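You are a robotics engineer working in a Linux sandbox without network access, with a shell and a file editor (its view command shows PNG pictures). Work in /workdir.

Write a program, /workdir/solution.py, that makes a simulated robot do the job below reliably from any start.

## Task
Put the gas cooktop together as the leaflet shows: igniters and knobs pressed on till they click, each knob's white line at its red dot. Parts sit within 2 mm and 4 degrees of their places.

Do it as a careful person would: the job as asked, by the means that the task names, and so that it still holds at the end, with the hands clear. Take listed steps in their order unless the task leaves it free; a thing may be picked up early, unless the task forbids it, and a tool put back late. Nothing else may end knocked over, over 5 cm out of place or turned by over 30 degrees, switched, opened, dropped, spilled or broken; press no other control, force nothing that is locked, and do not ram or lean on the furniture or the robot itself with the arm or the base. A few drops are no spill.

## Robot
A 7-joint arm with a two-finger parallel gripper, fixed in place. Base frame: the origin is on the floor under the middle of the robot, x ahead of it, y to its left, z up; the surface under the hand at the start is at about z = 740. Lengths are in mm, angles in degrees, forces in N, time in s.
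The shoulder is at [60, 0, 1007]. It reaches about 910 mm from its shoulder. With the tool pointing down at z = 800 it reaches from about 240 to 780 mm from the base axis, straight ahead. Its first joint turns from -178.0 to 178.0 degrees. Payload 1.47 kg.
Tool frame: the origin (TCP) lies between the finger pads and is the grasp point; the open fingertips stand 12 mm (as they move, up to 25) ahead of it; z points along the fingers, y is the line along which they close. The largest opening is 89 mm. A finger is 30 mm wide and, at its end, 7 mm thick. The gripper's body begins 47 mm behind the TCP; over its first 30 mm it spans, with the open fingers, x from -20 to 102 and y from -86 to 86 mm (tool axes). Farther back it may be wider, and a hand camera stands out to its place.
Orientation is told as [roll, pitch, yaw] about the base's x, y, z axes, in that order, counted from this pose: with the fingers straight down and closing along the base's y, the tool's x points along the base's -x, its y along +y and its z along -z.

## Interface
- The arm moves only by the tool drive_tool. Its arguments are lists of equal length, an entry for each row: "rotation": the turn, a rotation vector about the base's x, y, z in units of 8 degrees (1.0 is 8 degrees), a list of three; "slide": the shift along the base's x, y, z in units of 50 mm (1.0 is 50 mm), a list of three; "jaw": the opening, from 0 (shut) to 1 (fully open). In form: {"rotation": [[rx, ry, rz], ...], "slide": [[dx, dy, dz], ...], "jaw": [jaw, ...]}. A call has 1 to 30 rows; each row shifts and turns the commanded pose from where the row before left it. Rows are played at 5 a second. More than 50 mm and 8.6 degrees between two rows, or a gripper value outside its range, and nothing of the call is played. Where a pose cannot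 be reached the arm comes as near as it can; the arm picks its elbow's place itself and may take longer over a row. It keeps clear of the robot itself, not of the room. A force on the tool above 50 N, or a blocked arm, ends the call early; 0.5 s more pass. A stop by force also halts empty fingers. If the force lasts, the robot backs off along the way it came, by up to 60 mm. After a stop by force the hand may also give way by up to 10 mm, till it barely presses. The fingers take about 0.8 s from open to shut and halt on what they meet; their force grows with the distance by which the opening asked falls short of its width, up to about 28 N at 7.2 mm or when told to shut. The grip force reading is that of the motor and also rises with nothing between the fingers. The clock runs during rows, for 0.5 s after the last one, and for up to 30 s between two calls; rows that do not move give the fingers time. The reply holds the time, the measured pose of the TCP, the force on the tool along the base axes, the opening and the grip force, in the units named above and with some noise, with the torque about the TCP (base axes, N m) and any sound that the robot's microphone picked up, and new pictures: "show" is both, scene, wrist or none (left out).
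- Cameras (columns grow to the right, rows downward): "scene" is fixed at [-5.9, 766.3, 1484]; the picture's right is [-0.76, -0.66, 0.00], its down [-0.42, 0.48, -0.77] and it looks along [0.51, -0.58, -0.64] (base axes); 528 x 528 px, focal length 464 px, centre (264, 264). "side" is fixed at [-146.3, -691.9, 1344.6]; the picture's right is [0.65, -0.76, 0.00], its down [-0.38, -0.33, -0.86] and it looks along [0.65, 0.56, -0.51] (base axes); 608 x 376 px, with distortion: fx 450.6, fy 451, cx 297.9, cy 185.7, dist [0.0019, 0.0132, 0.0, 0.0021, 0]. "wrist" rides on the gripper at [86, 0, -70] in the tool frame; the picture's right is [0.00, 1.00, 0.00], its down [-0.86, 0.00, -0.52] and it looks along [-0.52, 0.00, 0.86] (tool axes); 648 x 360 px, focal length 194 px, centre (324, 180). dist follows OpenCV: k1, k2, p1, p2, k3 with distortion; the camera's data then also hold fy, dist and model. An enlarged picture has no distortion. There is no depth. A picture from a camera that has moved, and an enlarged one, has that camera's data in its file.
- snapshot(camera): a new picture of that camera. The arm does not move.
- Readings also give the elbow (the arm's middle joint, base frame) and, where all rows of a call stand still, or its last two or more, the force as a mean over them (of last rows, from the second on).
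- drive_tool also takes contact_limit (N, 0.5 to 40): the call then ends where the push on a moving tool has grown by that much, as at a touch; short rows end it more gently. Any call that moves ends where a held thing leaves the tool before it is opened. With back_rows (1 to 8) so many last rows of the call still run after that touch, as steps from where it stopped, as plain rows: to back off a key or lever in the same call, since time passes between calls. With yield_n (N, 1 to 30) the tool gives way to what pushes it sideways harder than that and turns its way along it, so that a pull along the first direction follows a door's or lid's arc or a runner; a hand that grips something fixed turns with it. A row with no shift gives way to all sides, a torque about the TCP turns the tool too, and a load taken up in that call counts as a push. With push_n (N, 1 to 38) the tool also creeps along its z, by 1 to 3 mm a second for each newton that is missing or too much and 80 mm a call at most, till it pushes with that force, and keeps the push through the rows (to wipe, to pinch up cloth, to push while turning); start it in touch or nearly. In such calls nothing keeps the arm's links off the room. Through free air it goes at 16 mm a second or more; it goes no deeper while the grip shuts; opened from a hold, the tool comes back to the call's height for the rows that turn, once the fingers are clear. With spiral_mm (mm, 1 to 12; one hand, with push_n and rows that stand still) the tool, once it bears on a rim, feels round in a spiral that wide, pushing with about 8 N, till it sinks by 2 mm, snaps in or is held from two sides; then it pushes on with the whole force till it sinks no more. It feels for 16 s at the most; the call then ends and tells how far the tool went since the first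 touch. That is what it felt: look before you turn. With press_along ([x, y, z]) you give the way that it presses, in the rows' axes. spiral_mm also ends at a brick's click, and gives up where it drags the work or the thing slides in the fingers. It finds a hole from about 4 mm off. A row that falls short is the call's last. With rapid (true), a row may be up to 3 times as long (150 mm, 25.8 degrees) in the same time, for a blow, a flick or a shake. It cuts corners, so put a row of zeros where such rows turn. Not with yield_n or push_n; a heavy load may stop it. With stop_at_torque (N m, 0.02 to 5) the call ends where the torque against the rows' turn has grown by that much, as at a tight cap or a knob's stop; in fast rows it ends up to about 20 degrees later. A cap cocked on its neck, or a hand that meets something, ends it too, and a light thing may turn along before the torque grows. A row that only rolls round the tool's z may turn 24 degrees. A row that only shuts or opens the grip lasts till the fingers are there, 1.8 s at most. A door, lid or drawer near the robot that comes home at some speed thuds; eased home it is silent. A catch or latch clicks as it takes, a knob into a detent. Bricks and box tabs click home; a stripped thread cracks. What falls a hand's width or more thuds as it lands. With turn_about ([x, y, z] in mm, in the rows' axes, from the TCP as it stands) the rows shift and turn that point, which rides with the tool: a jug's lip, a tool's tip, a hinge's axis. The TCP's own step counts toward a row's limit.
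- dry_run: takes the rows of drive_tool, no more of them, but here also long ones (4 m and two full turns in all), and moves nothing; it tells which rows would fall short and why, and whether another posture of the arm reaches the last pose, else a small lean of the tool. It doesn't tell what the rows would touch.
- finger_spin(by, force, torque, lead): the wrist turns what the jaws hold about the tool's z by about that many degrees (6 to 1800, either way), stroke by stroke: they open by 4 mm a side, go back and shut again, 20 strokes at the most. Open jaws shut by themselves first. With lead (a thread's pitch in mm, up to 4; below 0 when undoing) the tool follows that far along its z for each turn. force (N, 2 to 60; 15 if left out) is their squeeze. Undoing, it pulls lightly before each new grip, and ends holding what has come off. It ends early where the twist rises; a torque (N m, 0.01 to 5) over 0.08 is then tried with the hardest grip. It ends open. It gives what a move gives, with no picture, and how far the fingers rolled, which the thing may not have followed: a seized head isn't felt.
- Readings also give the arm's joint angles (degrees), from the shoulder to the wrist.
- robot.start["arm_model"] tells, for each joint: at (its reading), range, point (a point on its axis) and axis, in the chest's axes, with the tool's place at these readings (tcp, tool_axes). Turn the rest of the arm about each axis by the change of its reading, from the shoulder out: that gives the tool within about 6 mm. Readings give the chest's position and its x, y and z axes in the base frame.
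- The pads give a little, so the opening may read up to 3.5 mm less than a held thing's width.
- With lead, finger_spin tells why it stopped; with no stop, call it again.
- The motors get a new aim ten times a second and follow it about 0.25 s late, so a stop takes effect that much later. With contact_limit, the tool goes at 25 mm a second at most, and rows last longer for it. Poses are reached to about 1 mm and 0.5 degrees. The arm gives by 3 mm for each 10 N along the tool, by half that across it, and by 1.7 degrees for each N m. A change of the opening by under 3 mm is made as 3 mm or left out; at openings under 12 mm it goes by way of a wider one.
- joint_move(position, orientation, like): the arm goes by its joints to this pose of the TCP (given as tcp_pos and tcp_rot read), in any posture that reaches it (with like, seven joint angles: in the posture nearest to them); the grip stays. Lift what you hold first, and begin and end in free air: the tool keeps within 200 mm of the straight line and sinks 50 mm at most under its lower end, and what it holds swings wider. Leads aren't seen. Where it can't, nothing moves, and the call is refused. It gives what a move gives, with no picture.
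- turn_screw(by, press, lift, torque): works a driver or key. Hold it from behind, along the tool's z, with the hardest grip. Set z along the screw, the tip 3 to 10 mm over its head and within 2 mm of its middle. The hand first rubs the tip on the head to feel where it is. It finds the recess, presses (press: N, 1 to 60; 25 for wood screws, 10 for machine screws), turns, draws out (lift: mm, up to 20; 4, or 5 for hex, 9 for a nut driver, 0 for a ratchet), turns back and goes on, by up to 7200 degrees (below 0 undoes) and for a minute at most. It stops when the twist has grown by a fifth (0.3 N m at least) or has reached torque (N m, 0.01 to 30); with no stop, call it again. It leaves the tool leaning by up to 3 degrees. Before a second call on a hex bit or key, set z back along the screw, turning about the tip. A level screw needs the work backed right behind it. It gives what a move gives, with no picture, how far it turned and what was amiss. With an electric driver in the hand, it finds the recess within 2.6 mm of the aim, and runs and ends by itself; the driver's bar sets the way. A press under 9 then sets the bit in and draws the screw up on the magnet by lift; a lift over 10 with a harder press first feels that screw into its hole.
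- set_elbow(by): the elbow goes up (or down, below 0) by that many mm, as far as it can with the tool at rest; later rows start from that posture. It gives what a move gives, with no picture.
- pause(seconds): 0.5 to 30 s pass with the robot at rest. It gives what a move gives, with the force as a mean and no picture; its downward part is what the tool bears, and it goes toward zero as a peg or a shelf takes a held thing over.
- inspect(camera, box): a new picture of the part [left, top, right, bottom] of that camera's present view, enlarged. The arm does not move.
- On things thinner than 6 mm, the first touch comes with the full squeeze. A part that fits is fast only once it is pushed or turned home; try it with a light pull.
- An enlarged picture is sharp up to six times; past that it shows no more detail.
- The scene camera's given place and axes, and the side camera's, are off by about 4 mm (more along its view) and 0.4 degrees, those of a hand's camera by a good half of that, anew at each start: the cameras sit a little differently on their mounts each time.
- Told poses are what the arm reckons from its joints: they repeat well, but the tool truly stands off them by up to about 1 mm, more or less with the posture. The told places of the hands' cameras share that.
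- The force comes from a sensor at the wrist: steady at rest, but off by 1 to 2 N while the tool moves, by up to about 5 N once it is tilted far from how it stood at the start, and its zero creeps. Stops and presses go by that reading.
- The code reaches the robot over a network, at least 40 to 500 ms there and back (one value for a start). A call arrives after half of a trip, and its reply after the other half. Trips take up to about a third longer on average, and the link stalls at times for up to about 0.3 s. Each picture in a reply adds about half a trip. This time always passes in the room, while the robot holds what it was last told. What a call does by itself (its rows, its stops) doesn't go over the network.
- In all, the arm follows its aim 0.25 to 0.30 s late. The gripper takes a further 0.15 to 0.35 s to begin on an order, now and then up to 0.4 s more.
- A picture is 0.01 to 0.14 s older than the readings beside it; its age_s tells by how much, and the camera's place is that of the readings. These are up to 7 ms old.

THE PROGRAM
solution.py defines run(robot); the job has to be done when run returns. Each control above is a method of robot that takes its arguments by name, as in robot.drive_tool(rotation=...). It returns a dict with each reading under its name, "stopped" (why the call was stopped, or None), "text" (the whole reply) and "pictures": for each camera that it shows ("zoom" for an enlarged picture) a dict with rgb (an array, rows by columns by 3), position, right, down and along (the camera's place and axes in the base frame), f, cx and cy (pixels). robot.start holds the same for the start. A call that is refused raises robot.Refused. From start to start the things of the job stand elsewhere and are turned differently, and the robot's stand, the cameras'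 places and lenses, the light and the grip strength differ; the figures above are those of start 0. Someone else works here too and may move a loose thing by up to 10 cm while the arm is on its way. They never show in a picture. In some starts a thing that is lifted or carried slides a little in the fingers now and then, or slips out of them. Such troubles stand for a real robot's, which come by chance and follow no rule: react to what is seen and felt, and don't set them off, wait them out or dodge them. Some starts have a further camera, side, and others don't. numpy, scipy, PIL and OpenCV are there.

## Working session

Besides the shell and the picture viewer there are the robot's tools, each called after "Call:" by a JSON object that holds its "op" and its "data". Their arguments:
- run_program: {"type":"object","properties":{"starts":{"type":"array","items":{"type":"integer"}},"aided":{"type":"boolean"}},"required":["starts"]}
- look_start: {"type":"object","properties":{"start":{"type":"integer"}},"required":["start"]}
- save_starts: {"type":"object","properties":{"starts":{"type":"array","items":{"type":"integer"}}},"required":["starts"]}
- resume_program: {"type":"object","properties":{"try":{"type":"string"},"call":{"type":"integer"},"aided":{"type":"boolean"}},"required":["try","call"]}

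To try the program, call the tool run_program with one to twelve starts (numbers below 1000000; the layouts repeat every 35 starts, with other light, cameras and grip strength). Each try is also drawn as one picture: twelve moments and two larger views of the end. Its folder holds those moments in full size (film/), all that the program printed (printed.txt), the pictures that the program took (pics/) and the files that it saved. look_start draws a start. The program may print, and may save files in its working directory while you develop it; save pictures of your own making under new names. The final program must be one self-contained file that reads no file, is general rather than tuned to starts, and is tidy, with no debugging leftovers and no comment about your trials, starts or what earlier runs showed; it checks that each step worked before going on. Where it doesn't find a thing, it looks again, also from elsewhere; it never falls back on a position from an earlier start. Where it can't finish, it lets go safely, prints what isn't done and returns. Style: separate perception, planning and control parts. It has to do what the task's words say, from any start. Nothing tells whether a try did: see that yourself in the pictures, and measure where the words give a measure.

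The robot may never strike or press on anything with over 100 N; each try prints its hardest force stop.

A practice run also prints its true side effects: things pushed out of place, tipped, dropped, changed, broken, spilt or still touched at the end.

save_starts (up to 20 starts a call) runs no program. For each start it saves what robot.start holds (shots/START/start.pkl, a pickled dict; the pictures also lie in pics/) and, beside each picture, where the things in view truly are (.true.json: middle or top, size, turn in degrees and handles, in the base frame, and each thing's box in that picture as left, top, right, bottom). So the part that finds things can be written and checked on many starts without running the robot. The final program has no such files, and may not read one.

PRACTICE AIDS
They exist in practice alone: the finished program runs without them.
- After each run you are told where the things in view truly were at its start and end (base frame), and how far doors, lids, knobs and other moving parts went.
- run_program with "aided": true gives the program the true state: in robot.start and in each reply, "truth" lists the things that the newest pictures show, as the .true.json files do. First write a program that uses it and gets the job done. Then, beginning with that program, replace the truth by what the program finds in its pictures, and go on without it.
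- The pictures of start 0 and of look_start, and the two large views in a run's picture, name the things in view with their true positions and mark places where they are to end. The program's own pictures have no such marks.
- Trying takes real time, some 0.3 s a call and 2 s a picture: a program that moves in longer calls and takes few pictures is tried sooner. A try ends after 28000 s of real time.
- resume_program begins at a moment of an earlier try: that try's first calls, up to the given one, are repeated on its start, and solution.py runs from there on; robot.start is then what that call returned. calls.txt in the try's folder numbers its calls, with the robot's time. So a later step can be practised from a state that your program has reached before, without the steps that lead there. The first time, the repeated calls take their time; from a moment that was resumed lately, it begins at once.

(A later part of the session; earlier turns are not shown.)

```bash
cd /workdir; cat src/46_parts.py src/48_world.py
```

```text
@dataclass(eq=False)
class Thing:
    kind: Kind
    frame: np.ndarray
    match: float = 1.0

    @property
    def body(self):
        return self.kind.shape, self.frame

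    @property
    def middle(self):
        return apply(self.frame, self.kind.shape.middle)

    @property
    def lies(self):
        """Whether it is an igniter on its side."""
        return self.kind is IGNITER and is_lying(self.frame)

    @property
    def evidence(self):
        """The length of its edges that was confirmed, less that which was not."""
        shape = self.kind.shape
        return len(shape.edges(shape.middle + [100, 50, 400])[0]) * shape.step * (self.match - 0.45)

    @property
    def believable(self):
        if self.kind is IGNITER:
            return self.match > (0.66 if self.lies else 0.58)
        return self.match > (0.52 if self.kind is HOLDER else 0.62)

    def overlaps(self, other):
        if np.linalg.norm(self.middle - other.middle) > self.kind.shape.radius + other.kind.shape.radius:
            return False
        small, large = sorted((self, other), key=lambda thing: thing.kind.shape.radius)
        if large.kind is HOLDER and small.kind is IGNITER and not small.lies:
            return False
        if large.kind.rings and abs(small.middle[2] - large.middle[2]) < 15:
            if flat_distance(small.middle, large.middle) < large.kind.rings[0][0]:
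                return True
        skin = apply(inverse(large.frame) @ small.frame, small.kind.shape.skin)
        return (large.kind.shape.distance(skin, 2.0) < -0.5).mean() > 0.12


def lying(middle, plug_heading):
    """The frame of an igniter that lies with the middle of its ceramic at a point."""
    return upright(middle, plug_heading) @ pose((0, 0, 0), turn([0, -90, 0])) @ pose((0, 0, -CERAMIC_MIDDLE))


def is_lying(frame):
    return 45 < lean_of(frame) < 135


def colour_fit(views, kind, frame):
    """1 where a thing shows its colour, 0 where it shows another, and in between where glare hides it."""
    colours = np.concatenate([view.colours(apply(frame, kind.face)) for view in views])
    if len(colours) < len(kind.face) / 4:
        return 0.0
    red, green, blue = np.median(colours, 0) + 0.02
    light, green, blue = max(red, green, blue), green / red, blue / red
    if light > 0.8 and blue > 0.5:
        return {"white": 1.0, "wood": 1.0, "metal": 0.95, "brass": 0.9, "dark": 0.9}.get(kind.colour, 0.0)
    return float({"black": light < 0.5 and blue > 0.62,
                  "dark": light < 0.8 and blue > 0.62,
                  "metal": light > 0.2 and blue > 0.56 and green < 1.2,
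                  "white": light > 0.25 and blue > 0.5 and green < 1.2,
                  "brass": blue < 0.52 and green > 0.56,
                  "wood": blue < 0.85 and 0.68 < green < 1,
                  "red": green < 0.58}[kind.colour])


def share_seen(view, shape, frame, in_front=()):
    edges = shape.edges(apply(inverse(frame), view.eye))[0]
    return len(view.outline(shape, frame, in_front)[0]) / max(1, len(edges))


def turns_to_mark(views, kind, frame):
    """The turns of a frame about its z at which the part's mark stands out, the clearest first."""
    frames = [frame @ upright((0, 0, 0), yaw) for yaw in np.arange(0, 360, 1.5)]
    contrast = np.zeros(len(frames))
    for view in views:
        pixels = [view.project(np.array([apply(f, points) for f in frames])) for points in kind.mark]
        left_in, left_out, right_in, right_out = (sample(view.soft, p).mean(1) for p in pixels)
        contrast += ((left_in - left_out) * (right_in - right_out)).sum(1) * view.shows(np.hstack(pixels)).all(1)
    peaks = (contrast == ndimage.maximum_filter1d(contrast, 15, mode="wrap")) & (contrast >= 0.4 * contrast.max())
    return [frames[i] for i in np.argsort(-contrast)[:60] if peaks[i]][:3] or [frame]


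def best_turned(plan, score_at, yaws, least, apart, count):
    """The places and yaws at which a pattern scores best."""
    scores = np.array([score_at(turn(yaw * UP)) for yaw in yaws])
    return [(plan.places[cell], yaws[scores[(slice(None), *cell)].argmax()])
            for cell in plan.peaks(scores.max(0), least, apart, count)]


def round_guesses(plan, view, kind, floor):
    scores = np.mean([plan.rings(view, radius, floor + height) for radius, height in kind.rings], 0)
    return [pose([*plan.places[cell], floor]) for cell in plan.peaks(scores, 0.3, 8, kind.count + 5)]


def support_guesses(plan, view, kind, floor):
    image, shown = plan.lay(view, view.soft.max(2), floor + 26)
    around = cv2.morphologyEx(image, cv2.MORPH_CLOSE, np.ones((2 * round(8 / plan.step) + 1,) * 2))
    bars = shown * np.clip(4 * (1 - image / (around + 1e-3)), 0, 1)
    found = best_turned(plan, lambda rotation: correlate(bars, plan.kernel(SQUARE @ rotation.T, 1.0).real),
                        np.arange(0, 90, 2.5), 0.4, 30, 3)
    return [upright([*place, floor], yaw) for place, yaw in found]


def holder_guesses(plan, view, kind, floor):
    grain = plan.grain(view, floor + 18.5)
    points, tangents = kind.shape.edges(1000 * UP)
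    found = best_turned(plan, lambda rotation: plan.match(grain, points @ rotation.T, tangents @ rotation.T),
                        np.arange(0, 180, 4.0), 0.35, 20, 3)
    return [upright([*place, floor], yaw) for place, yaw in found]


def igniter_guesses(plan, view, kind, floor):
    white, shown = plan.lay(view, view.soft.min(2), floor + 5)
    shown = ndimage.binary_erosion(shown, iterations=round(6 / plan.step))
    bands = [grid(7, plan.step, (1, 0, 0), (0, 0.3, 0)) + [0, y, 0] for y in (0, -8, 8)]

    def contrast(rotation):
        on, left, right = (correlate(white, plan.kernel(band @ rotation.T, 1.0).real) for band in bands)
        return (on - np.maximum(left, right)) * shown

    found = best_turned(plan, contrast, np.arange(0, 180, 15.0), 0.03, 8, 8)
    return [lying([*place, floor + 4.5], yaw) for place, yaw in found]


def guesses(view, kind, floor, allowed):
    """Rough frames at which a kind of thing may rest on a level floor."""
    pixel = float(view.pixel_size(view.on_plane(view.size / 2, floor)))
    plan = Plan([view], floor, max(pixel, 1.5 if kind in (SUPPORT, HOLDER) else 0.8), allowed)
    guess = {SUPPORT: support_guesses, HOLDER: holder_guesses, IGNITER: igniter_guesses}.get(kind, round_guesses)
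    return guess(plan, view, kind, floor)


def fit_lying_igniter(views, frame, in_front=()):
    middle, plug_heading = apply(frame, (0, 0, CERAMIC_MIDDLE)), heading(-frame[:3, 2])
    tries = [best_shift(views, IGNITER.shape, lying(middle, plug_heading + flip + twist), grid(3.5, 0.5), in_front)
             for flip in (0, 180) for twist in (0, -7, 7, -14, 14)]
    tries.sort(key=lambda f: -edge_match(views, IGNITER.shape, f, in_front))
    fits = [fit(views, IGNITER.shape, f, SLIDE_TURN, (0.8, 0.5, 0.4), in_front, pivot=(0, 0, CERAMIC_MIDDLE))
            for f in tries[:3]]
    return max(fits, key=lambda f: edge_match(views, IGNITER.shape, f, in_front))


def fit_resting(views, kind, frame, in_front=(), turn_known=False):
    """A thing drawn onto the pictures from a rough frame, sliding and turning only as a thing at rest can."""
    if kind is IGNITER and is_lying(frame):
        frame = fit_lying_igniter(views, frame, in_front)
    else:
        if kind.mark and not turn_known:
            frame = turns_to_mark(views, kind, frame)[0]
        frame = best_shift(views, kind.shape, frame, grid(3, 0.6), in_front)
        starts = turns_to_mark(views, kind, frame) if kind.mark else []
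        fits = [fit(views, kind.shape, start, SLIDE_TURN if kind.period else SLIDE, (2, 1.2, 0.8, 0.5), in_front)
                for start in ([frame] if turn_known or not starts else []) + starts]
        frame = max(fits, key=lambda f: edge_match(views, kind.shape, f, in_front) + 0.015 * (f is fits[0]))
    return Thing(kind, frame, edge_match(views, kind.shape, frame, in_front) * colour_fit(views, kind, frame))


TILTS = [turn(angle * towards(side)) for angle, count in ((0, 1), (13, 6), (26, 10), (39, 12), (52, 12))
         for side in np.arange(count) * 360 / count]


def tilted_guesses(view, kind, point):
    """Rough frames of a round part that may lie aslant, with its middle near a point and about as high."""
    step = max(float(view.pixel_size(point)), kind.rings[0][0] / 22)
    plan = Plan([view], point[2], step, lambda places: np.linalg.norm(places - point, axis=-1) < 110)
    grain, (points, tangents) = plan.grain(view, point[2]), Wire(kind.rings).outline
    frames, scores = [pose(point, rotation) @ pose(-kind.shape.middle) for rotation in TILTS], []
    for frame in frames:
        here, ahead = (view.on_plane(view.project(apply(frame, p)), point[2]) for p in (points, points + 0.1 * tangents))
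        scores.append(plan.match(grain, here - point, ahead - here))
    scores = np.array(scores)
    return [shifted(frames[tilt], np.r_[plan.places[cell] - point[:2], 0])
            for cell in plan.peaks(scores.max(0), 0.25, 5, 5) for tilt in np.argsort(-scores[(slice(None), *cell)])[:3]]


def triangulate(views, shape, middle, frame):
    """A frame guessed in the first of two views, slid along its line of sight and drawn onto both."""
    ray = unit(apply(frame, middle) - views[0].eye)
    frame = best_shift(views[1:], shape, frame, ticks(-25 * ray, 25 * ray, 1))
    return fit(views, shape, frame, ANYWHERE, (4, 3, 2, 1.2), pivot=middle)


def fit_aslant(views, kind, frame, in_front, turn_known=False):
    """A thing drawn onto two pictures, at whatever height and slant."""
    starts = turns_to_mark(views, kind, frame) if kind.mark and not turn_known else [frame]
    fits = [fit(views, kind.shape, start, ANYWHERE, (2, 1.2, 0.8, 0.5), in_front, pivot=kind.shape.middle)
            for start in starts]
    return max((Thing(kind, f, edge_match(views, kind.shape, f, in_front) * colour_fit(views, kind, f)) for f in fits),
               key=lambda thing: thing.match)


def is_at(thing, goal):
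    """Whether a thing stands in a frame, as nearly as pictures can tell."""
    off, period = inverse(goal) @ thing.frame, thing.kind.period
    return (np.hypot(*off[:2, 3]) < 2.2 and abs(off[2, 3]) < 2.2 and lean_of(off) < 4
            and (not period or abs(wrap(yaw_of(off), period)) < 3))


def fit_held(view, kind, frame, hand):
    """A held part drawn onto a picture: it may have slid along the pads and tipped between them.

    One picture hardly tells the distance, so that is left as it was unless a change fits clearly better.
    """
    shape, in_front = kind.shape, [(hand, view.tool)]
    across = view.tool[:3, 1]
    sideways = unit(np.cross(across, apply(frame, shape.middle) - view.eye))
    depth = np.cross(sideways, across)
    axes = np.c_[sideways, across, frame[:3, 2] if kind.period else depth]
    spin = (5,) if kind.period or kind is IGNITER else ()
    start = best_shift([view], shape, frame, grid(5, 0.4, sideways, 0.25 * across), in_front)
    found = fit([view], shape, start, (0, 1) + spin, (1.2, 0.8, 0.5, 0.4), in_front, axes, shape.middle)
    steady = Thing(kind, found, edge_match([view], shape, found, in_front))
    if kind is IGNITER:
        #DBG say('  held',f'{steady.match:.2f}',np.round(np.kron(np.eye(2),axes.T)@change_between(frame,steady.frame),1))
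        return steady
    tipped = [moved(frame, np.r_[0, 0, 0, angle * across], shape.middle) for angle in (0, -4, 4, -8, 8, -13, 13, -19, 19)]
    starts = sorted((best_shift([view], shape, start, grid(9, 0.75, sideways, depth), in_front) for start in tipped),
                    key=lambda start: -edge_match([view], shape, start, in_front))
    fits = [fit([view], shape, start, (0, 1, 2, 4) + spin, (1.2, 0.8, 0.5, 0.4), in_front, axes, shape.middle)
            for start in starts[:3] + [found]]
    slid = max((Thing(kind, f, edge_match([view], shape, f, in_front)) for f in fits), key=lambda thing: thing.match)
    #DBG say('  held', *[f'{t.match:.2f} {np.round(np.kron(np.eye(2),np.array([np.cross(across,UP),across,UP]))@change_between(frame,t.frame),1)}' for t in (steady,slid)])
    return slid if slid.match > steady.match + 0.05 else steady


class World:
    """What stands where: the cooktop, the parts that are fitted to it, and the loose things."""

    def __init__(self, cooktop):
        self.cooktop, self.bench = cooktop, cooktop[2, 3] - COOKTOP_HEIGHT
        self.leaflet = cooktop
        self.fitted, self.loose = [], []

    def move_cooktop(self, frame):
        for thing in self.fitted:
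            thing.frame = frame @ inverse(self.cooktop) @ thing.frame
        self.cooktop = frame

    def bodies(self, without=None):
        fixed = [(LEAFLET, self.leaflet), (PLATE, self.cooktop), (FITTINGS, self.cooktop)]
        return fixed + [thing.body for thing in self.fitted + self.loose if thing is not without]

    def screens(self, thing):
        """The bodies that may hide some of a thing."""
        near = [other.body for other in self.fitted + self.loose if other is not thing
                and flat_distance(other.middle, thing.middle) < other.kind.shape.radius + thing.kind.shape.radius + 30]
        return [(PLATE, self.cooktop), (FITTINGS, self.cooktop)] + near

    def gaps(self, points, without=None):
        """How far each point is from the nearest other thing, up to 10 mm."""
        gaps = [shape.distance(apply(inverse(frame), points), 10.0) for shape, frame in self.bodies(without)]
        return np.min(gaps, 0)

    def beyond_plate(self, points):
        """How far points lie outside the plate's outline, seen from above."""
        return (np.abs(apply(inverse(self.cooktop), points))[..., :2] - PLATE_HALF).max(-1)

    def away_from_plate(self, point):
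        """The way out from under the nearest edge of the plate, the leaflet's side apart."""
        x, y, _ = apply(inverse(self.cooktop), point)
        way = (-1, 0, 0) if -x - PLATE_HALF[0] > abs(y) - PLATE_HALF[1] else (0, np.sign(y), 0)
        return self.cooktop[:3, :3] @ way

    def floor_under(self, point):
        on_plate = self.beyond_plate(point) < 0 and point[2] > self.cooktop[2, 3] - 10
        return self.cooktop[2, 3] if on_plate else self.bench

    def bench_in_sight(self, view, points):
        """Where neither the cooktop nor the leaflet comes between the camera and the bench."""
        local = apply(inverse(self.leaflet), points)
        at_plate_height = view.on_plane(view.project(points + 8 * UP), self.cooktop[2, 3])
        covered = (self.beyond_plate(points) < -OVERHANG) | (self.beyond_plate(at_plate_height) < -5)
        behind_leaflet = (local[..., 0] > 140) & (np.abs(local[..., 1]) < 235)
        return ~(covered | behind_leaflet | (local[..., 0] < -BENCH_FRONT))

    def missing(self, kind):
        return kind.count - sum(thing.kind is kind for thing in self.fitted)

    def sightings(self, view, kind, floor, allowed):
        plate = [(PLATE, self.cooktop)]
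        frames = [frame for frame in guesses(view, kind, floor, allowed) if colour_fit([view], kind, frame)]
        things = [fit_resting([view], kind, frame, plate) for frame in frames]
        seen = [share_seen(view, *thing.body, plate) for thing in things]
        return [Thing(kind, thing.frame, thing.match * min(1, share + 0.2))
                for thing, share in zip(things, seen) if thing.believable and share > 0.4]

    def on_bench(self, view, kind):
        return self.sightings(view, kind, self.bench, functools.partial(self.bench_in_sight, view))

    def on_plate(self, view, kind):
        return self.sightings(view, kind, self.cooktop[2, 3], lambda points: self.beyond_plate(points) < 0)

    def standing_igniters(self, view, holder):
        things = [Thing(IGNITER, holder.frame @ pose(hole - 7 * UP)) for hole in HOLES]
        found = [fit_resting([view], IGNITER, thing.frame, [holder.body]) for thing in things
                 if share_seen(view, *thing.body) > 0.8]
        return [thing for thing in found if thing.believable]

    def update(self, views):
        """Bring the loose things on the bench in line with the pictures."""
        plate = [(PLATE, self.cooktop)]
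        found = [thing for thing in self.loose if self.floor_under(thing.middle) > self.bench
                 or all(share_seen(view, *thing.body, plate) < 0.9 for view in views)]
        for view, kind in itertools.product(views, filter(self.missing, KINDS)):
            found += self.on_bench(view, kind)
        holders = sorted((thing for thing in found if thing.kind is HOLDER), key=lambda thing: -thing.match)
        if not holders:
            holders = [thing for thing in self.loose if thing.kind is HOLDER]
        found = [thing for thing in found if thing.kind is not HOLDER] + holders[:1]
        if holders and self.missing(IGNITER):
            found += [thing for view in views for thing in self.standing_igniters(view, holders[0])]
        self.loose = []
        for thing in sorted(found, key=lambda thing: -thing.evidence):
            if not any(thing.overlaps(other) for other in self.loose):
                self.loose.append(thing)

    def could_rest(self, thing):
        """Whether a thing neither floats nor lies inside another."""
        points = apply(thing.frame, thing.kind.shape.skin)
        gaps = np.minimum(self.gaps(points), points[:, 2] - self.bench)
        twins = [other for other in self.fitted + self.loose
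                 if other.kind is thing.kind and np.linalg.norm(other.middle - thing.middle) < 7]
        return gaps.min() < 4 and (gaps < -2.5).mean() < 0.05 and not twins

    def levelled(self, views, thing):
        """The thing as lying flat on its floor, unless it fits clearly better as it is."""
        kind, middle = thing.kind, thing.middle
        base = np.r_[middle[:2], self.floor_under(middle)]
        if thing.lies:
            frame = lying(np.r_[apply(thing.frame, CERAMIC_MIDDLE * UP)[:2], base[2] + 4.5], heading(-thing.frame[:3, 2]))
        else:
            frame = upright(base, yaw_of(thing.frame))
        flat = fit_resting(views, kind, frame, self.screens(thing), turn_known=True)
        return flat if flat.match > thing.match - 0.04 else thing

    def stray_guesses(self, views, kind, point):
        """The likeliest frames of a part that may have come to rest on other things."""
        outline, middle, frames = Wire(kind.rings) if kind.rings else kind.shape, kind.shape.middle, []
        for pair, floor in itertools.product((views, views[::-1]), self.bench + np.array([4, 22, 44, 60])):
            if kind.rings:
                rough = tilted_guesses(pair[0], kind, np.r_[point[:2], floor + middle[2]])
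            else:
                rough = guesses(pair[0], kind, floor, lambda places: np.linalg.norm(places - point, axis=-1) < 120)
            rough = [frame for frame in rough if colour_fit(pair[:1], kind, frame)]
            if kind is IGNITER:
                rough = [fit_lying_igniter(pair[:1], frame) for frame in rough[:4]]
            frames += [triangulate(pair, outline, middle, frame) for frame in rough]
        distinct = []
        for frame in sorted(frames, key=lambda f: -edge_match(views, outline, f)):
            if all(np.linalg.norm(apply(frame, middle) - apply(other, middle)) > 3 or frame[:3, 2] @ other[:3, 2] < 0.995
                   for other in distinct):
                distinct.append(frame)
        return distinct[:10]

    def find_stray(self, views, kind, point, likely=()):
        """A part that lies near a point and is not yet known, from two views; or None."""

        def best_of(frames, turn_known):
            things = [fit_aslant(views, kind, frame, self.screens(Thing(kind, frame)), turn_known) for frame in frames]
            #DBG say('   stray',[(np.round(apply(inverse(self.cooktop),t.middle)).tolist(),round(lean_of(t.frame)),round(t.match,2),bool(self.could_rest(t))) for t in sorted(things,key=lambda t:-t.match)[:3]])
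            things = [thing for thing in things if thing.match > 0.5 and self.could_rest(thing)]
            return max(things, key=lambda thing: thing.match, default=None)

        flat = [thing.frame for view in views for thing in self.on_bench(view, kind) + self.on_plate(view, kind)]
        found = [best_of([*likely, *flat], True)]
        if found[0] is None or found[0].match < 0.75:
            found.append(best_of(self.stray_guesses(views, kind, point), False))
        thing = max(filter(None, found), key=lambda thing: thing.match, default=None)
        return thing and self.levelled(views, thing)
```

```bash
cd /workdir; cat src/50_kinematics.py src/52_planning.py
```

```text
# ----------------------------------------------------------------------------
# Planning
# ----------------------------------------------------------------------------

class Kinematics:
    """The arm's joints for a pose of the tool, with the elbow straight above the line to the wrist."""

    FREE = [0, 1, 3, 4, 5, 6]

    def __init__(self, start):
        model = start["arm_model"]
        chest = pose(start["chest position"], np.array(start["chest axes"]).T)
        self.at, self.range = np.array(model["at"]), np.array(model["range"])
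        self.points = apply(chest, model["point"])
        self.axes = unit(np.array(model["axis"]) @ chest[:3, :3].T)
        self.tool = chest @ pose(model["tcp"], np.array(model["tool_axes"]).T)
        self.shoulder = self.points[1]

    def azimuth(self, point):
        return heading(point - self.shoulder)

    def roll(self, tool):
        """How far the camera is turned from facing away from the shoulder."""
        return wrap(heading(tool[:3, 1]) + 90 - self.azimuth(tool[:3, 3]))

    def forward(self, joints):
        frame, points, axes = np.eye(4), [], []
        for point, axis, angle in zip(self.points, self.axes, joints - self.at):
            points.append(apply(frame, point))
            axes.append(frame[:3, :3] @ axis)
            rotation = turn(axis * angle)
            frame = frame @ pose(point - rotation @ point, rotation)
        return frame @ self.tool, np.array(points), np.array(axes)

    def joints(self, tool):
        """The joint angles for a pose, or None where it is out of reach."""
        joints = np.array([self.azimuth(tool[:3, 3]), 15, 0, 110, 0, 60, -self.roll(tool)])
        for _ in range(40):
            reached, points, axes = self.forward(joints)
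            miss = np.r_[tool[:3, 3] - reached[:3, 3], 200 * cv2.Rodrigues(tool[:3, :3] @ reached[:3, :3].T)[0].ravel()]
            if np.linalg.norm(miss) < 0.5:
                return joints
            rates = np.r_[np.cross(axes, reached[:3, 3] - points).T, 200 * axes.T][:, self.FREE]
            step = np.degrees(np.linalg.solve(rates.T @ rates + 25 * np.eye(6), rates.T @ miss))
            joints[self.FREE] += step * min(1, 20 / np.abs(step).max())
        return None

    def strain(self, tool):
        """Zero for an easy pose; it grows towards a straight elbow or wrist and towards the joints' ends."""
        joints = self.joints(tool)
        if joints is None:
            return np.inf
        elbow, twist, bend, roll = joints[3], abs(joints[4]), joints[5], abs(joints[6])
        if elbow < 32 or elbow > 172 or roll > 166 or (bend < 12 and twist > 45):
            return np.inf
        overs = (55 - elbow) / 15, (twist - 60) / 30, min(28 - bend, 24) / 10, (roll - 90) / 40
        return sum(max(0, over) ** 2 for over in overs)


@dataclass
class Grip:
    """A way to hold a part."""

    tool: np.ndarray        # the tool's pose in the part's frame
    width: float
    cost: float = 0.0


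@dataclass
class Handling:
    """A grip, and where the part is taken and put with it."""

    grip: Grip
    opening: float
    start: np.ndarray
    goal: np.ndarray
    cost: float

    @property
    def tool(self):
        return self.start @ self.grip.tool

    @property
    def back(self):
        """The way by which the hand comes in: along its fingers, unless they lie nearly level."""
        return -self.tool[:3, 2] if lean_of(self.tool) > 128 else UP


def fingertips_at(point, rotation, width):
    return pose(point - fingertip(width) * rotation[:, 2], rotation)


def upright_grips(kind):
    """The grips on a part that stands as it is fitted."""
    if kind is SUPPORT:
        return [Grip(fingertips_at(np.array([0.15 * lean - 46, 0, kind.grip_level - 0.1 * lean]), hand_down(0, lean), 6),
                     6, (lean / 25) ** 2) for lean in (0, 10, 18, 25, 32, 40)]

    def grips(sides, width, level, lowest, cost):
        for side, lean, offset in itertools.product(sides, (0, 10, 20), (0, -4, 4, -8, 8, -12)):
            height = max(level, lowest + PAD_HALF_WIDTH * math.sin(math.radians(lean)))
            yield Grip(fingertips_at(offset * towards(side) + height * UP, hand_down(side, lean), width), width,
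                       cost + (lean / 9) ** 2 + (offset / 5) ** 2)

    every_side = np.arange(0, 360, 7.5)
    if kind is KNOB:
        return [*grips((0, 180), kind.width, kind.grip_level, 15, 0), *grips(every_side, 38, 3, 1.5, 3)]
    lowest = 5.5 if kind in BASES.values() else 9 if kind is IGNITER else 1.2
    return list(grips(every_side if kind.period else [0], kind.width, kind.grip_level, lowest, 0))


def lying_grips(edge):
    """The grips from above on a lying igniter: by its sides, by its ends, or askew, so that the pads turn it.

    `edge` is the heading of the plate's edges, counted from that of the igniter's plug.
    """
    frame, grips = lying(4.5 * UP, 0), []
    skin = apply(frame, IGNITER.shape.skin)
    sides = np.r_[np.arange(0, 360, 90), edge + np.arange(0, 360, 15)]
    for side, along, lean in itertools.product(sides, np.linspace(-13.2, 13.2, 13), (0, 8)):
        across, askew = towards(side + 90), abs(wrap(side, 180))
        low, high = (skin @ across).min(), (skin @ across).max()
        point = along * towards(side) + (low + high) / 2 * across + PAD_HALF_WIDTH * math.sin(math.radians(lean)) * UP
        cost = np.interp(askew, (0, 60, 90), (0, 8, 4)) + (along / 7) ** 2 * (1 + askew / 45) + lean
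        grips.append(Grip(inverse(frame) @ fingertips_at(point, hand_down(side, lean), high - low), high - low, cost))
    return grips


def raising_grip():
    """The slanted grip on a lying igniter, with a corner of the pads, that lets a quarter turn stand it up."""
    rotation = hand_down(0, 60)
    corner = np.array([-3.0, 0, 0])
    return Grip(inverse(lying(4.5 * UP, 0)) @ fingertips_at(corner + PAD_HALF_WIDTH * rotation[:, 0], rotation, 9), 9)


def held_frame(thing, grip, tool, opening):
    """A part's frame in that of the tool, once the fingers have centred it and, if it lay askew, turned it."""
    frame, centre = thing.frame, grip.tool[:3, 3] * UP
    if thing.lies:
        centre = CERAMIC_MIDDLE * UP
        if opening < IGNITER.width + 1.5:
            askew = wrap(heading(tool[:3, 1]) + 90 - heading(frame[:3, 2]), 180)
            frame = moved(frame, np.r_[0, 0, 0, askew * UP], centre)
    frame = inverse(tool) @ frame
    return shifted(frame, apply(frame, centre) * [0, -1, 0])


def alike_frames(kind, frame, yaw):
    """All the frames in which an upright part is the same as in this one; a round part's are counted from a yaw."""
    turns = np.arange(0, 360, kind.period) if kind.period else yaw - yaw_of(frame) + np.arange(0, 360, 10)
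    return [frame @ upright((0, 0, 0), angle) for angle in turns]


class Planner:
    """Chooses grips and places. It shuns the poses of the tool at which something went wrong."""

    LEAST_ROOM = 0.9

    def __init__(self, kinematics, world):
        self.kinematics, self.world, self.shunned = kinematics, world, []

    def clearance(self, tool, opening, obstacles, enough):
        """The least distance between the hand and the obstacles. The bench and the plate's top may be touched."""
        skin = apply(tool, hand_shape(round(opening)).skin)
        least = enough if skin[:, 2].min() > self.world.bench - 1 else 0.0
        for shape, back, top in obstacles:
            low = skin[skin[:, 2] < top + (-1 if shape is PLATE else least)]
            if len(low) and least > self.LEAST_ROOM:
                least = min(least, shape.distance(apply(back, low), least).min())
        return least

    def obstacles(self, frames, without):
        """The bodies near some frames, the nearest first, as (shape, inverse frame, height of the top)."""
        places = np.array([frame[:3, 3] for frame in frames])
        near = []
        for shape, frame in self.world.bodies(without):
            skin = apply(frame, shape.skin)
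            distance = np.linalg.norm(skin[::7, None] - np.unique(places.round(), axis=0), axis=-1).min()
            if distance < 200:
                near.append((distance, (shape, inverse(frame), skin[:, 2].max())))
        return [obstacle for _, obstacle in sorted(near, key=lambda found: found[0])]

    def dislike(self, tool):
        changes = [change_between(tool, other) for other in self.shunned]
        return 5 * sum(np.linalg.norm(c[:3]) < 15 and np.linalg.norm(c[3:]) < 25 for c in changes)

    def stand(self, grip, frames, gaps, obstacles):
        """The best of the part's frames for a grip, as (cost, opening, frame); `gaps` are per finger."""
        kinematics, best = self.kinematics, (np.inf, None, None)
        for frame in sorted(frames, key=lambda f: abs(kinematics.roll(f @ grip.tool))):
            tool = frame @ grip.tool
            roll_cost = (kinematics.roll(tool) / 150) ** 2
            if roll_cost >= best[0]:
                break
            room, opening = self.LEAST_ROOM, None
            for gap in gaps:
                left = self.clearance(tool, grip.width + 2 * gap, obstacles, gap)
                if left <= room:
                    break
                room, opening = left, grip.width + 2 * gap
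            cost = roll_cost + self.dislike(tool) + 12 / room - 12 / max(gaps) if opening else np.inf
            if cost < best[0]:
                cost += max(kinematics.strain(tool), kinematics.strain(shifted(tool, 70 * UP)))
            if cost < best[0]:
                best = cost, opening, frame
        return best

    def handling(self, thing, grips, goals):
        """The easiest way to take a thing and put it in one of the goals, or None."""
        best, least = None, np.inf
        starts = [thing.frame] if thing.lies else alike_frames(thing.kind, thing.frame, yaw_of(self.world.cooktop))
        at_start, at_goal = self.obstacles(starts, thing), self.obstacles(goals, thing)
        for grip in sorted(grips, key=lambda g: g.cost):
            if grip.cost >= least:
                break
            take_cost, opening, start = self.stand(grip, starts, (1.6, 2.5, 4, 6), at_start)
            if grip.cost + take_cost >= least:
                continue
            put_cost, _, goal = self.stand(grip, goals, (3,), at_goal)
            if grip.cost + put_cost + take_cost < least:
                least = grip.cost + put_cost + take_cost
                best = Handling(grip, opening, start, goal, least)
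        return best

    def fitting(self, thing, goal):
        """How to bring a part straight to its place, or None."""
        if thing.lies and self.world.floor_under(thing.middle) == self.world.bench:
            return None
        grips = [raising_grip()] if thing.lies else upright_grips(thing.kind)
        return self.handling(thing, grips, alike_frames(thing.kind, goal, yaw_of(goal)))

    def parking_places(self, thing):
        """Frames in which a part may be set down clear of all else: an igniter on the plate, others on the bench."""
        world, radius = self.world, thing.kind.shape.radius
        if thing.kind is IGNITER:
            spots, turns = FREE_SPOTS, [lying(4.5 * UP, side) for side in (-90, 90)]
        else:
            xs, ys = ticks(radius - BENCH_FRONT + 20, 150, 25), ticks(radius - BENCH_HALF, BENCH_HALF - radius, 25)
            spots = [np.array([x, y, -COOKTOP_HEIGHT]) for x in xs for y in ys]
            spots.sort(key=lambda spot: flat_distance(apply(world.cooktop, spot), thing.middle))
            spots = [spot for spot in spots if flat_distance(apply(world.cooktop, spot), thing.middle) > radius + 70
                     and world.beyond_plate(apply(world.cooktop, spot)) > radius + 25]
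            turns = [upright((0, 0, 0), yaw) for yaw in range(0, 360, 30)]
        disc = annulus(0, radius + 12, 3)
        free = (spot for spot in spots if world.gaps(apply(world.cooktop, spot + disc), thing).min() > 2.5)
        return [world.cooktop @ shifted(frame, spot) for spot in itertools.islice(free, 1) for frame in turns]

    def parking(self, thing):
        """How to bring a part to a free place, where it can be gripped anew; or None."""
        edge = yaw_of(self.world.cooktop) - heading(-thing.frame[:3, 2])
        places = self.parking_places(thing)
        return self.handling(thing, lying_grips(edge) if thing.lies else upright_grips(thing.kind), places) if places else None

    def in_the_way(self, thing):
        """The nearest of the loose parts around a thing that can be moved; or None."""
        world = self.world
        others = [other for other in world.loose if other is not thing and other.kind is not HOLDER
                  and flat_distance(other.middle, thing.middle) < other.kind.shape.radius + thing.kind.shape.radius + 50]
        for other in sorted(others, key=lambda other: flat_distance(other.middle, thing.middle) - other.kind.shape.radius):
            if self.parking(other):
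                return other
        return None

    def way_out(self, tool, skin, back):
        """Poses that bring the points that ride with the tool out from under the plate's edge."""
        world, points = self.world, apply(tool, skin)
        headroom = world.cooktop[2, 3] - PLATE_THICKNESS - points[:, 2]
        under = (world.beyond_plate(points) < 4) & (headroom > 0)
        if not under.any():
            return []
        raised = shifted(tool, np.clip(headroom[under].min() - 3, 1.5, 20) * back)
        depth = 4 - world.beyond_plate(apply(raised, skin[under])).min()
        return [raised, shifted(raised, max(depth, 0) * world.away_from_plate(points[under].mean(0)))]


class Room:
    """The free space: within reach, off the leaflet, and over the low things with a margin."""

    CELL, REACH = 5.0, 1200.0

    def __init__(self, kinematics, world, margin):
        self.kinematics, self.to_leaflet = kinematics, inverse(world.leaflet)
        self.corners = [apply(world.cooktop, (x, y, 0)) for x in (-100, -20) for y in (-370, -250, 0, 250, 370)]
        self.heights = np.full((round(2 * self.REACH / self.CELL),) * 2, world.bench + 15)
        points = np.concatenate([apply(frame, shape.skin) for shape, frame in world.bodies() if shape is not LEAFLET])
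        np.maximum.at(self.heights, self.cells(points), points[:, 2])
        self.heights = ndimage.grey_dilation(self.heights, size=7) + margin

    def cells(self, points):
        return tuple(np.clip((points[:, :2] + self.REACH) / self.CELL, 0, len(self.heights) - 1).astype(int).T)

    def lift(self, tool, skin):
        """How far the tool must rise, or may sink, for the points that ride with it to be over everything."""
        points = apply(tool, skin)
        return float((self.heights[self.cells(points)] - points[:, 2]).max())

    def trouble(self, tool, skin):
        """Zero for a pose that the arm reaches, well clear of the leaflet."""
        joints = self.kinematics.joints(tool)
        stretch = 30 if joints is None else max(0.0, 28 - joints[3])
        return stretch + 3 * (15 - LEAFLET.distance(apply(self.to_leaflet @ tool, skin), 15.0).min())


def paced(poses, step):
    """A line of poses cut into rows that start and end gently."""
    changes = [change_between(a, b) for a, b in zip(poses, poses[1:])]
    clock = np.cumsum([0] + [max(np.linalg.norm(c[:3]) / step, np.linalg.norm(c[3:]) / 8, 1e-6) for c in changes])
    if clock[-1] < 0.01:
        return []
    pace = np.convolve(np.ones(math.ceil(clock[-1])), np.ones(3))
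    rows = []
    for moment in clock[-1] * np.cumsum(pace) / pace.sum():
        i = min(np.searchsorted(clock, moment, "right"), len(changes)) - 1
        rows.append(moved(poses[i], changes[i] * (moment - clock[i]) / (clock[i + 1] - clock[i])))
    return rows


def plan_track(room, start, goal, skin, via, timing):
    """Poses from over the start to over the goal, no higher than the things on the way make it needful.

    The hand turns between the two shares of the way that `timing` gives. Also tells the track's cost.
    """
    kinematics = room.kinematics
    sides = [heading(frame[:3, 1]) + 90 for frame in (start, goal)]
    leans = [hand_down(side).T @ frame[:3, :3] for side, frame in zip(sides, (start, goal))]
    swing = (wrap(kinematics.azimuth(goal[:3, 3]) - kinematics.azimuth(start[:3, 3]))
             + kinematics.roll(goal) - kinematics.roll(start))
    tip = turn_between(*leans)
    stations = np.array([start[:3, 3], *via, goal[:3, 3]])
    lengths = np.cumsum([0] + [flat_distance(a, b) + 1e-3 for a, b in zip(stations, stations[1:])])
    count = math.ceil(max(lengths[-1] / 12, (abs(swing) + np.linalg.norm(tip)) / 5 / np.ptp(timing))) + 1
    shares = np.linspace(0, 1, count)
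    places = np.c_[np.array([np.interp(shares * lengths[-1], lengths, stations[:, i]) for i in (0, 1)]).T,
                   start[2, 3] + shares * (goal[2, 3] - start[2, 3])]
    poses = [pose(place, hand_down(sides[0] + turned * swing) @ turn(turned * tip) @ leans[0])
             for place, turned in zip(places, np.interp(shares, timing, (0, 1)))]
    needed = ndimage.maximum_filter1d([p[2, 3] + room.lift(p, skin) for p in poses], 5)
    heights = np.maximum((needed - 8 * np.abs(np.arange(count) - np.arange(count)[:, None])).max(1), places[:, 2])
    nearest = min(flat_distance(place, kinematics.shoulder) for place in places)
    cost = lengths[-1] + 4 * heights.max() + 20 * max(0, 230 - nearest)
    return [shifted(p, (height - p[2, 3]) * UP) for p, height in zip(poses, heights)], cost


def best_track(room, start, goal, skin):
    """The cheapest track that is free of trouble, or else the one with the least."""
    tried = []
    for timing in ((0, 1), (0.4, 1), (0, 0.5)):
        tracks = [plan_track(room, start, goal, skin, via, timing) for via in [[]] + [[c] for c in room.corners]]
        for track, _ in sorted(tracks, key=lambda found: found[1]):
            tried.append((sum(room.trouble(p, skin) for p in track[:0:-3]), track))
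            if tried[-1][0] == 0:
                return track
    #DBG say('    troubled route',round(min(t[0] for t in tried),1))
    return min(tried, key=lambda found: found[0])[1]


def plan_route(room, start, goal, skin, step):
    """Legs of rows that go up, across and down; `skin` holds the points of the hand and its load."""
    track = best_track(room, start, goal, skin)
    swing = sum(np.linalg.norm(change_between(a, b)[3:]) for a, b in zip(track, track[1:]))
    cuts = np.linspace(0, len(track) - 1, math.ceil(max(len(track) / 35, swing / 70)) + 1).astype(int)
    legs = [paced(track[first:last + 1], step) for first, last in zip(cuts, cuts[1:])]
    return [paced([start, track[0]], step / 2) + legs[0], *legs[1:], paced([track[-1], goal], step / 2)]
```

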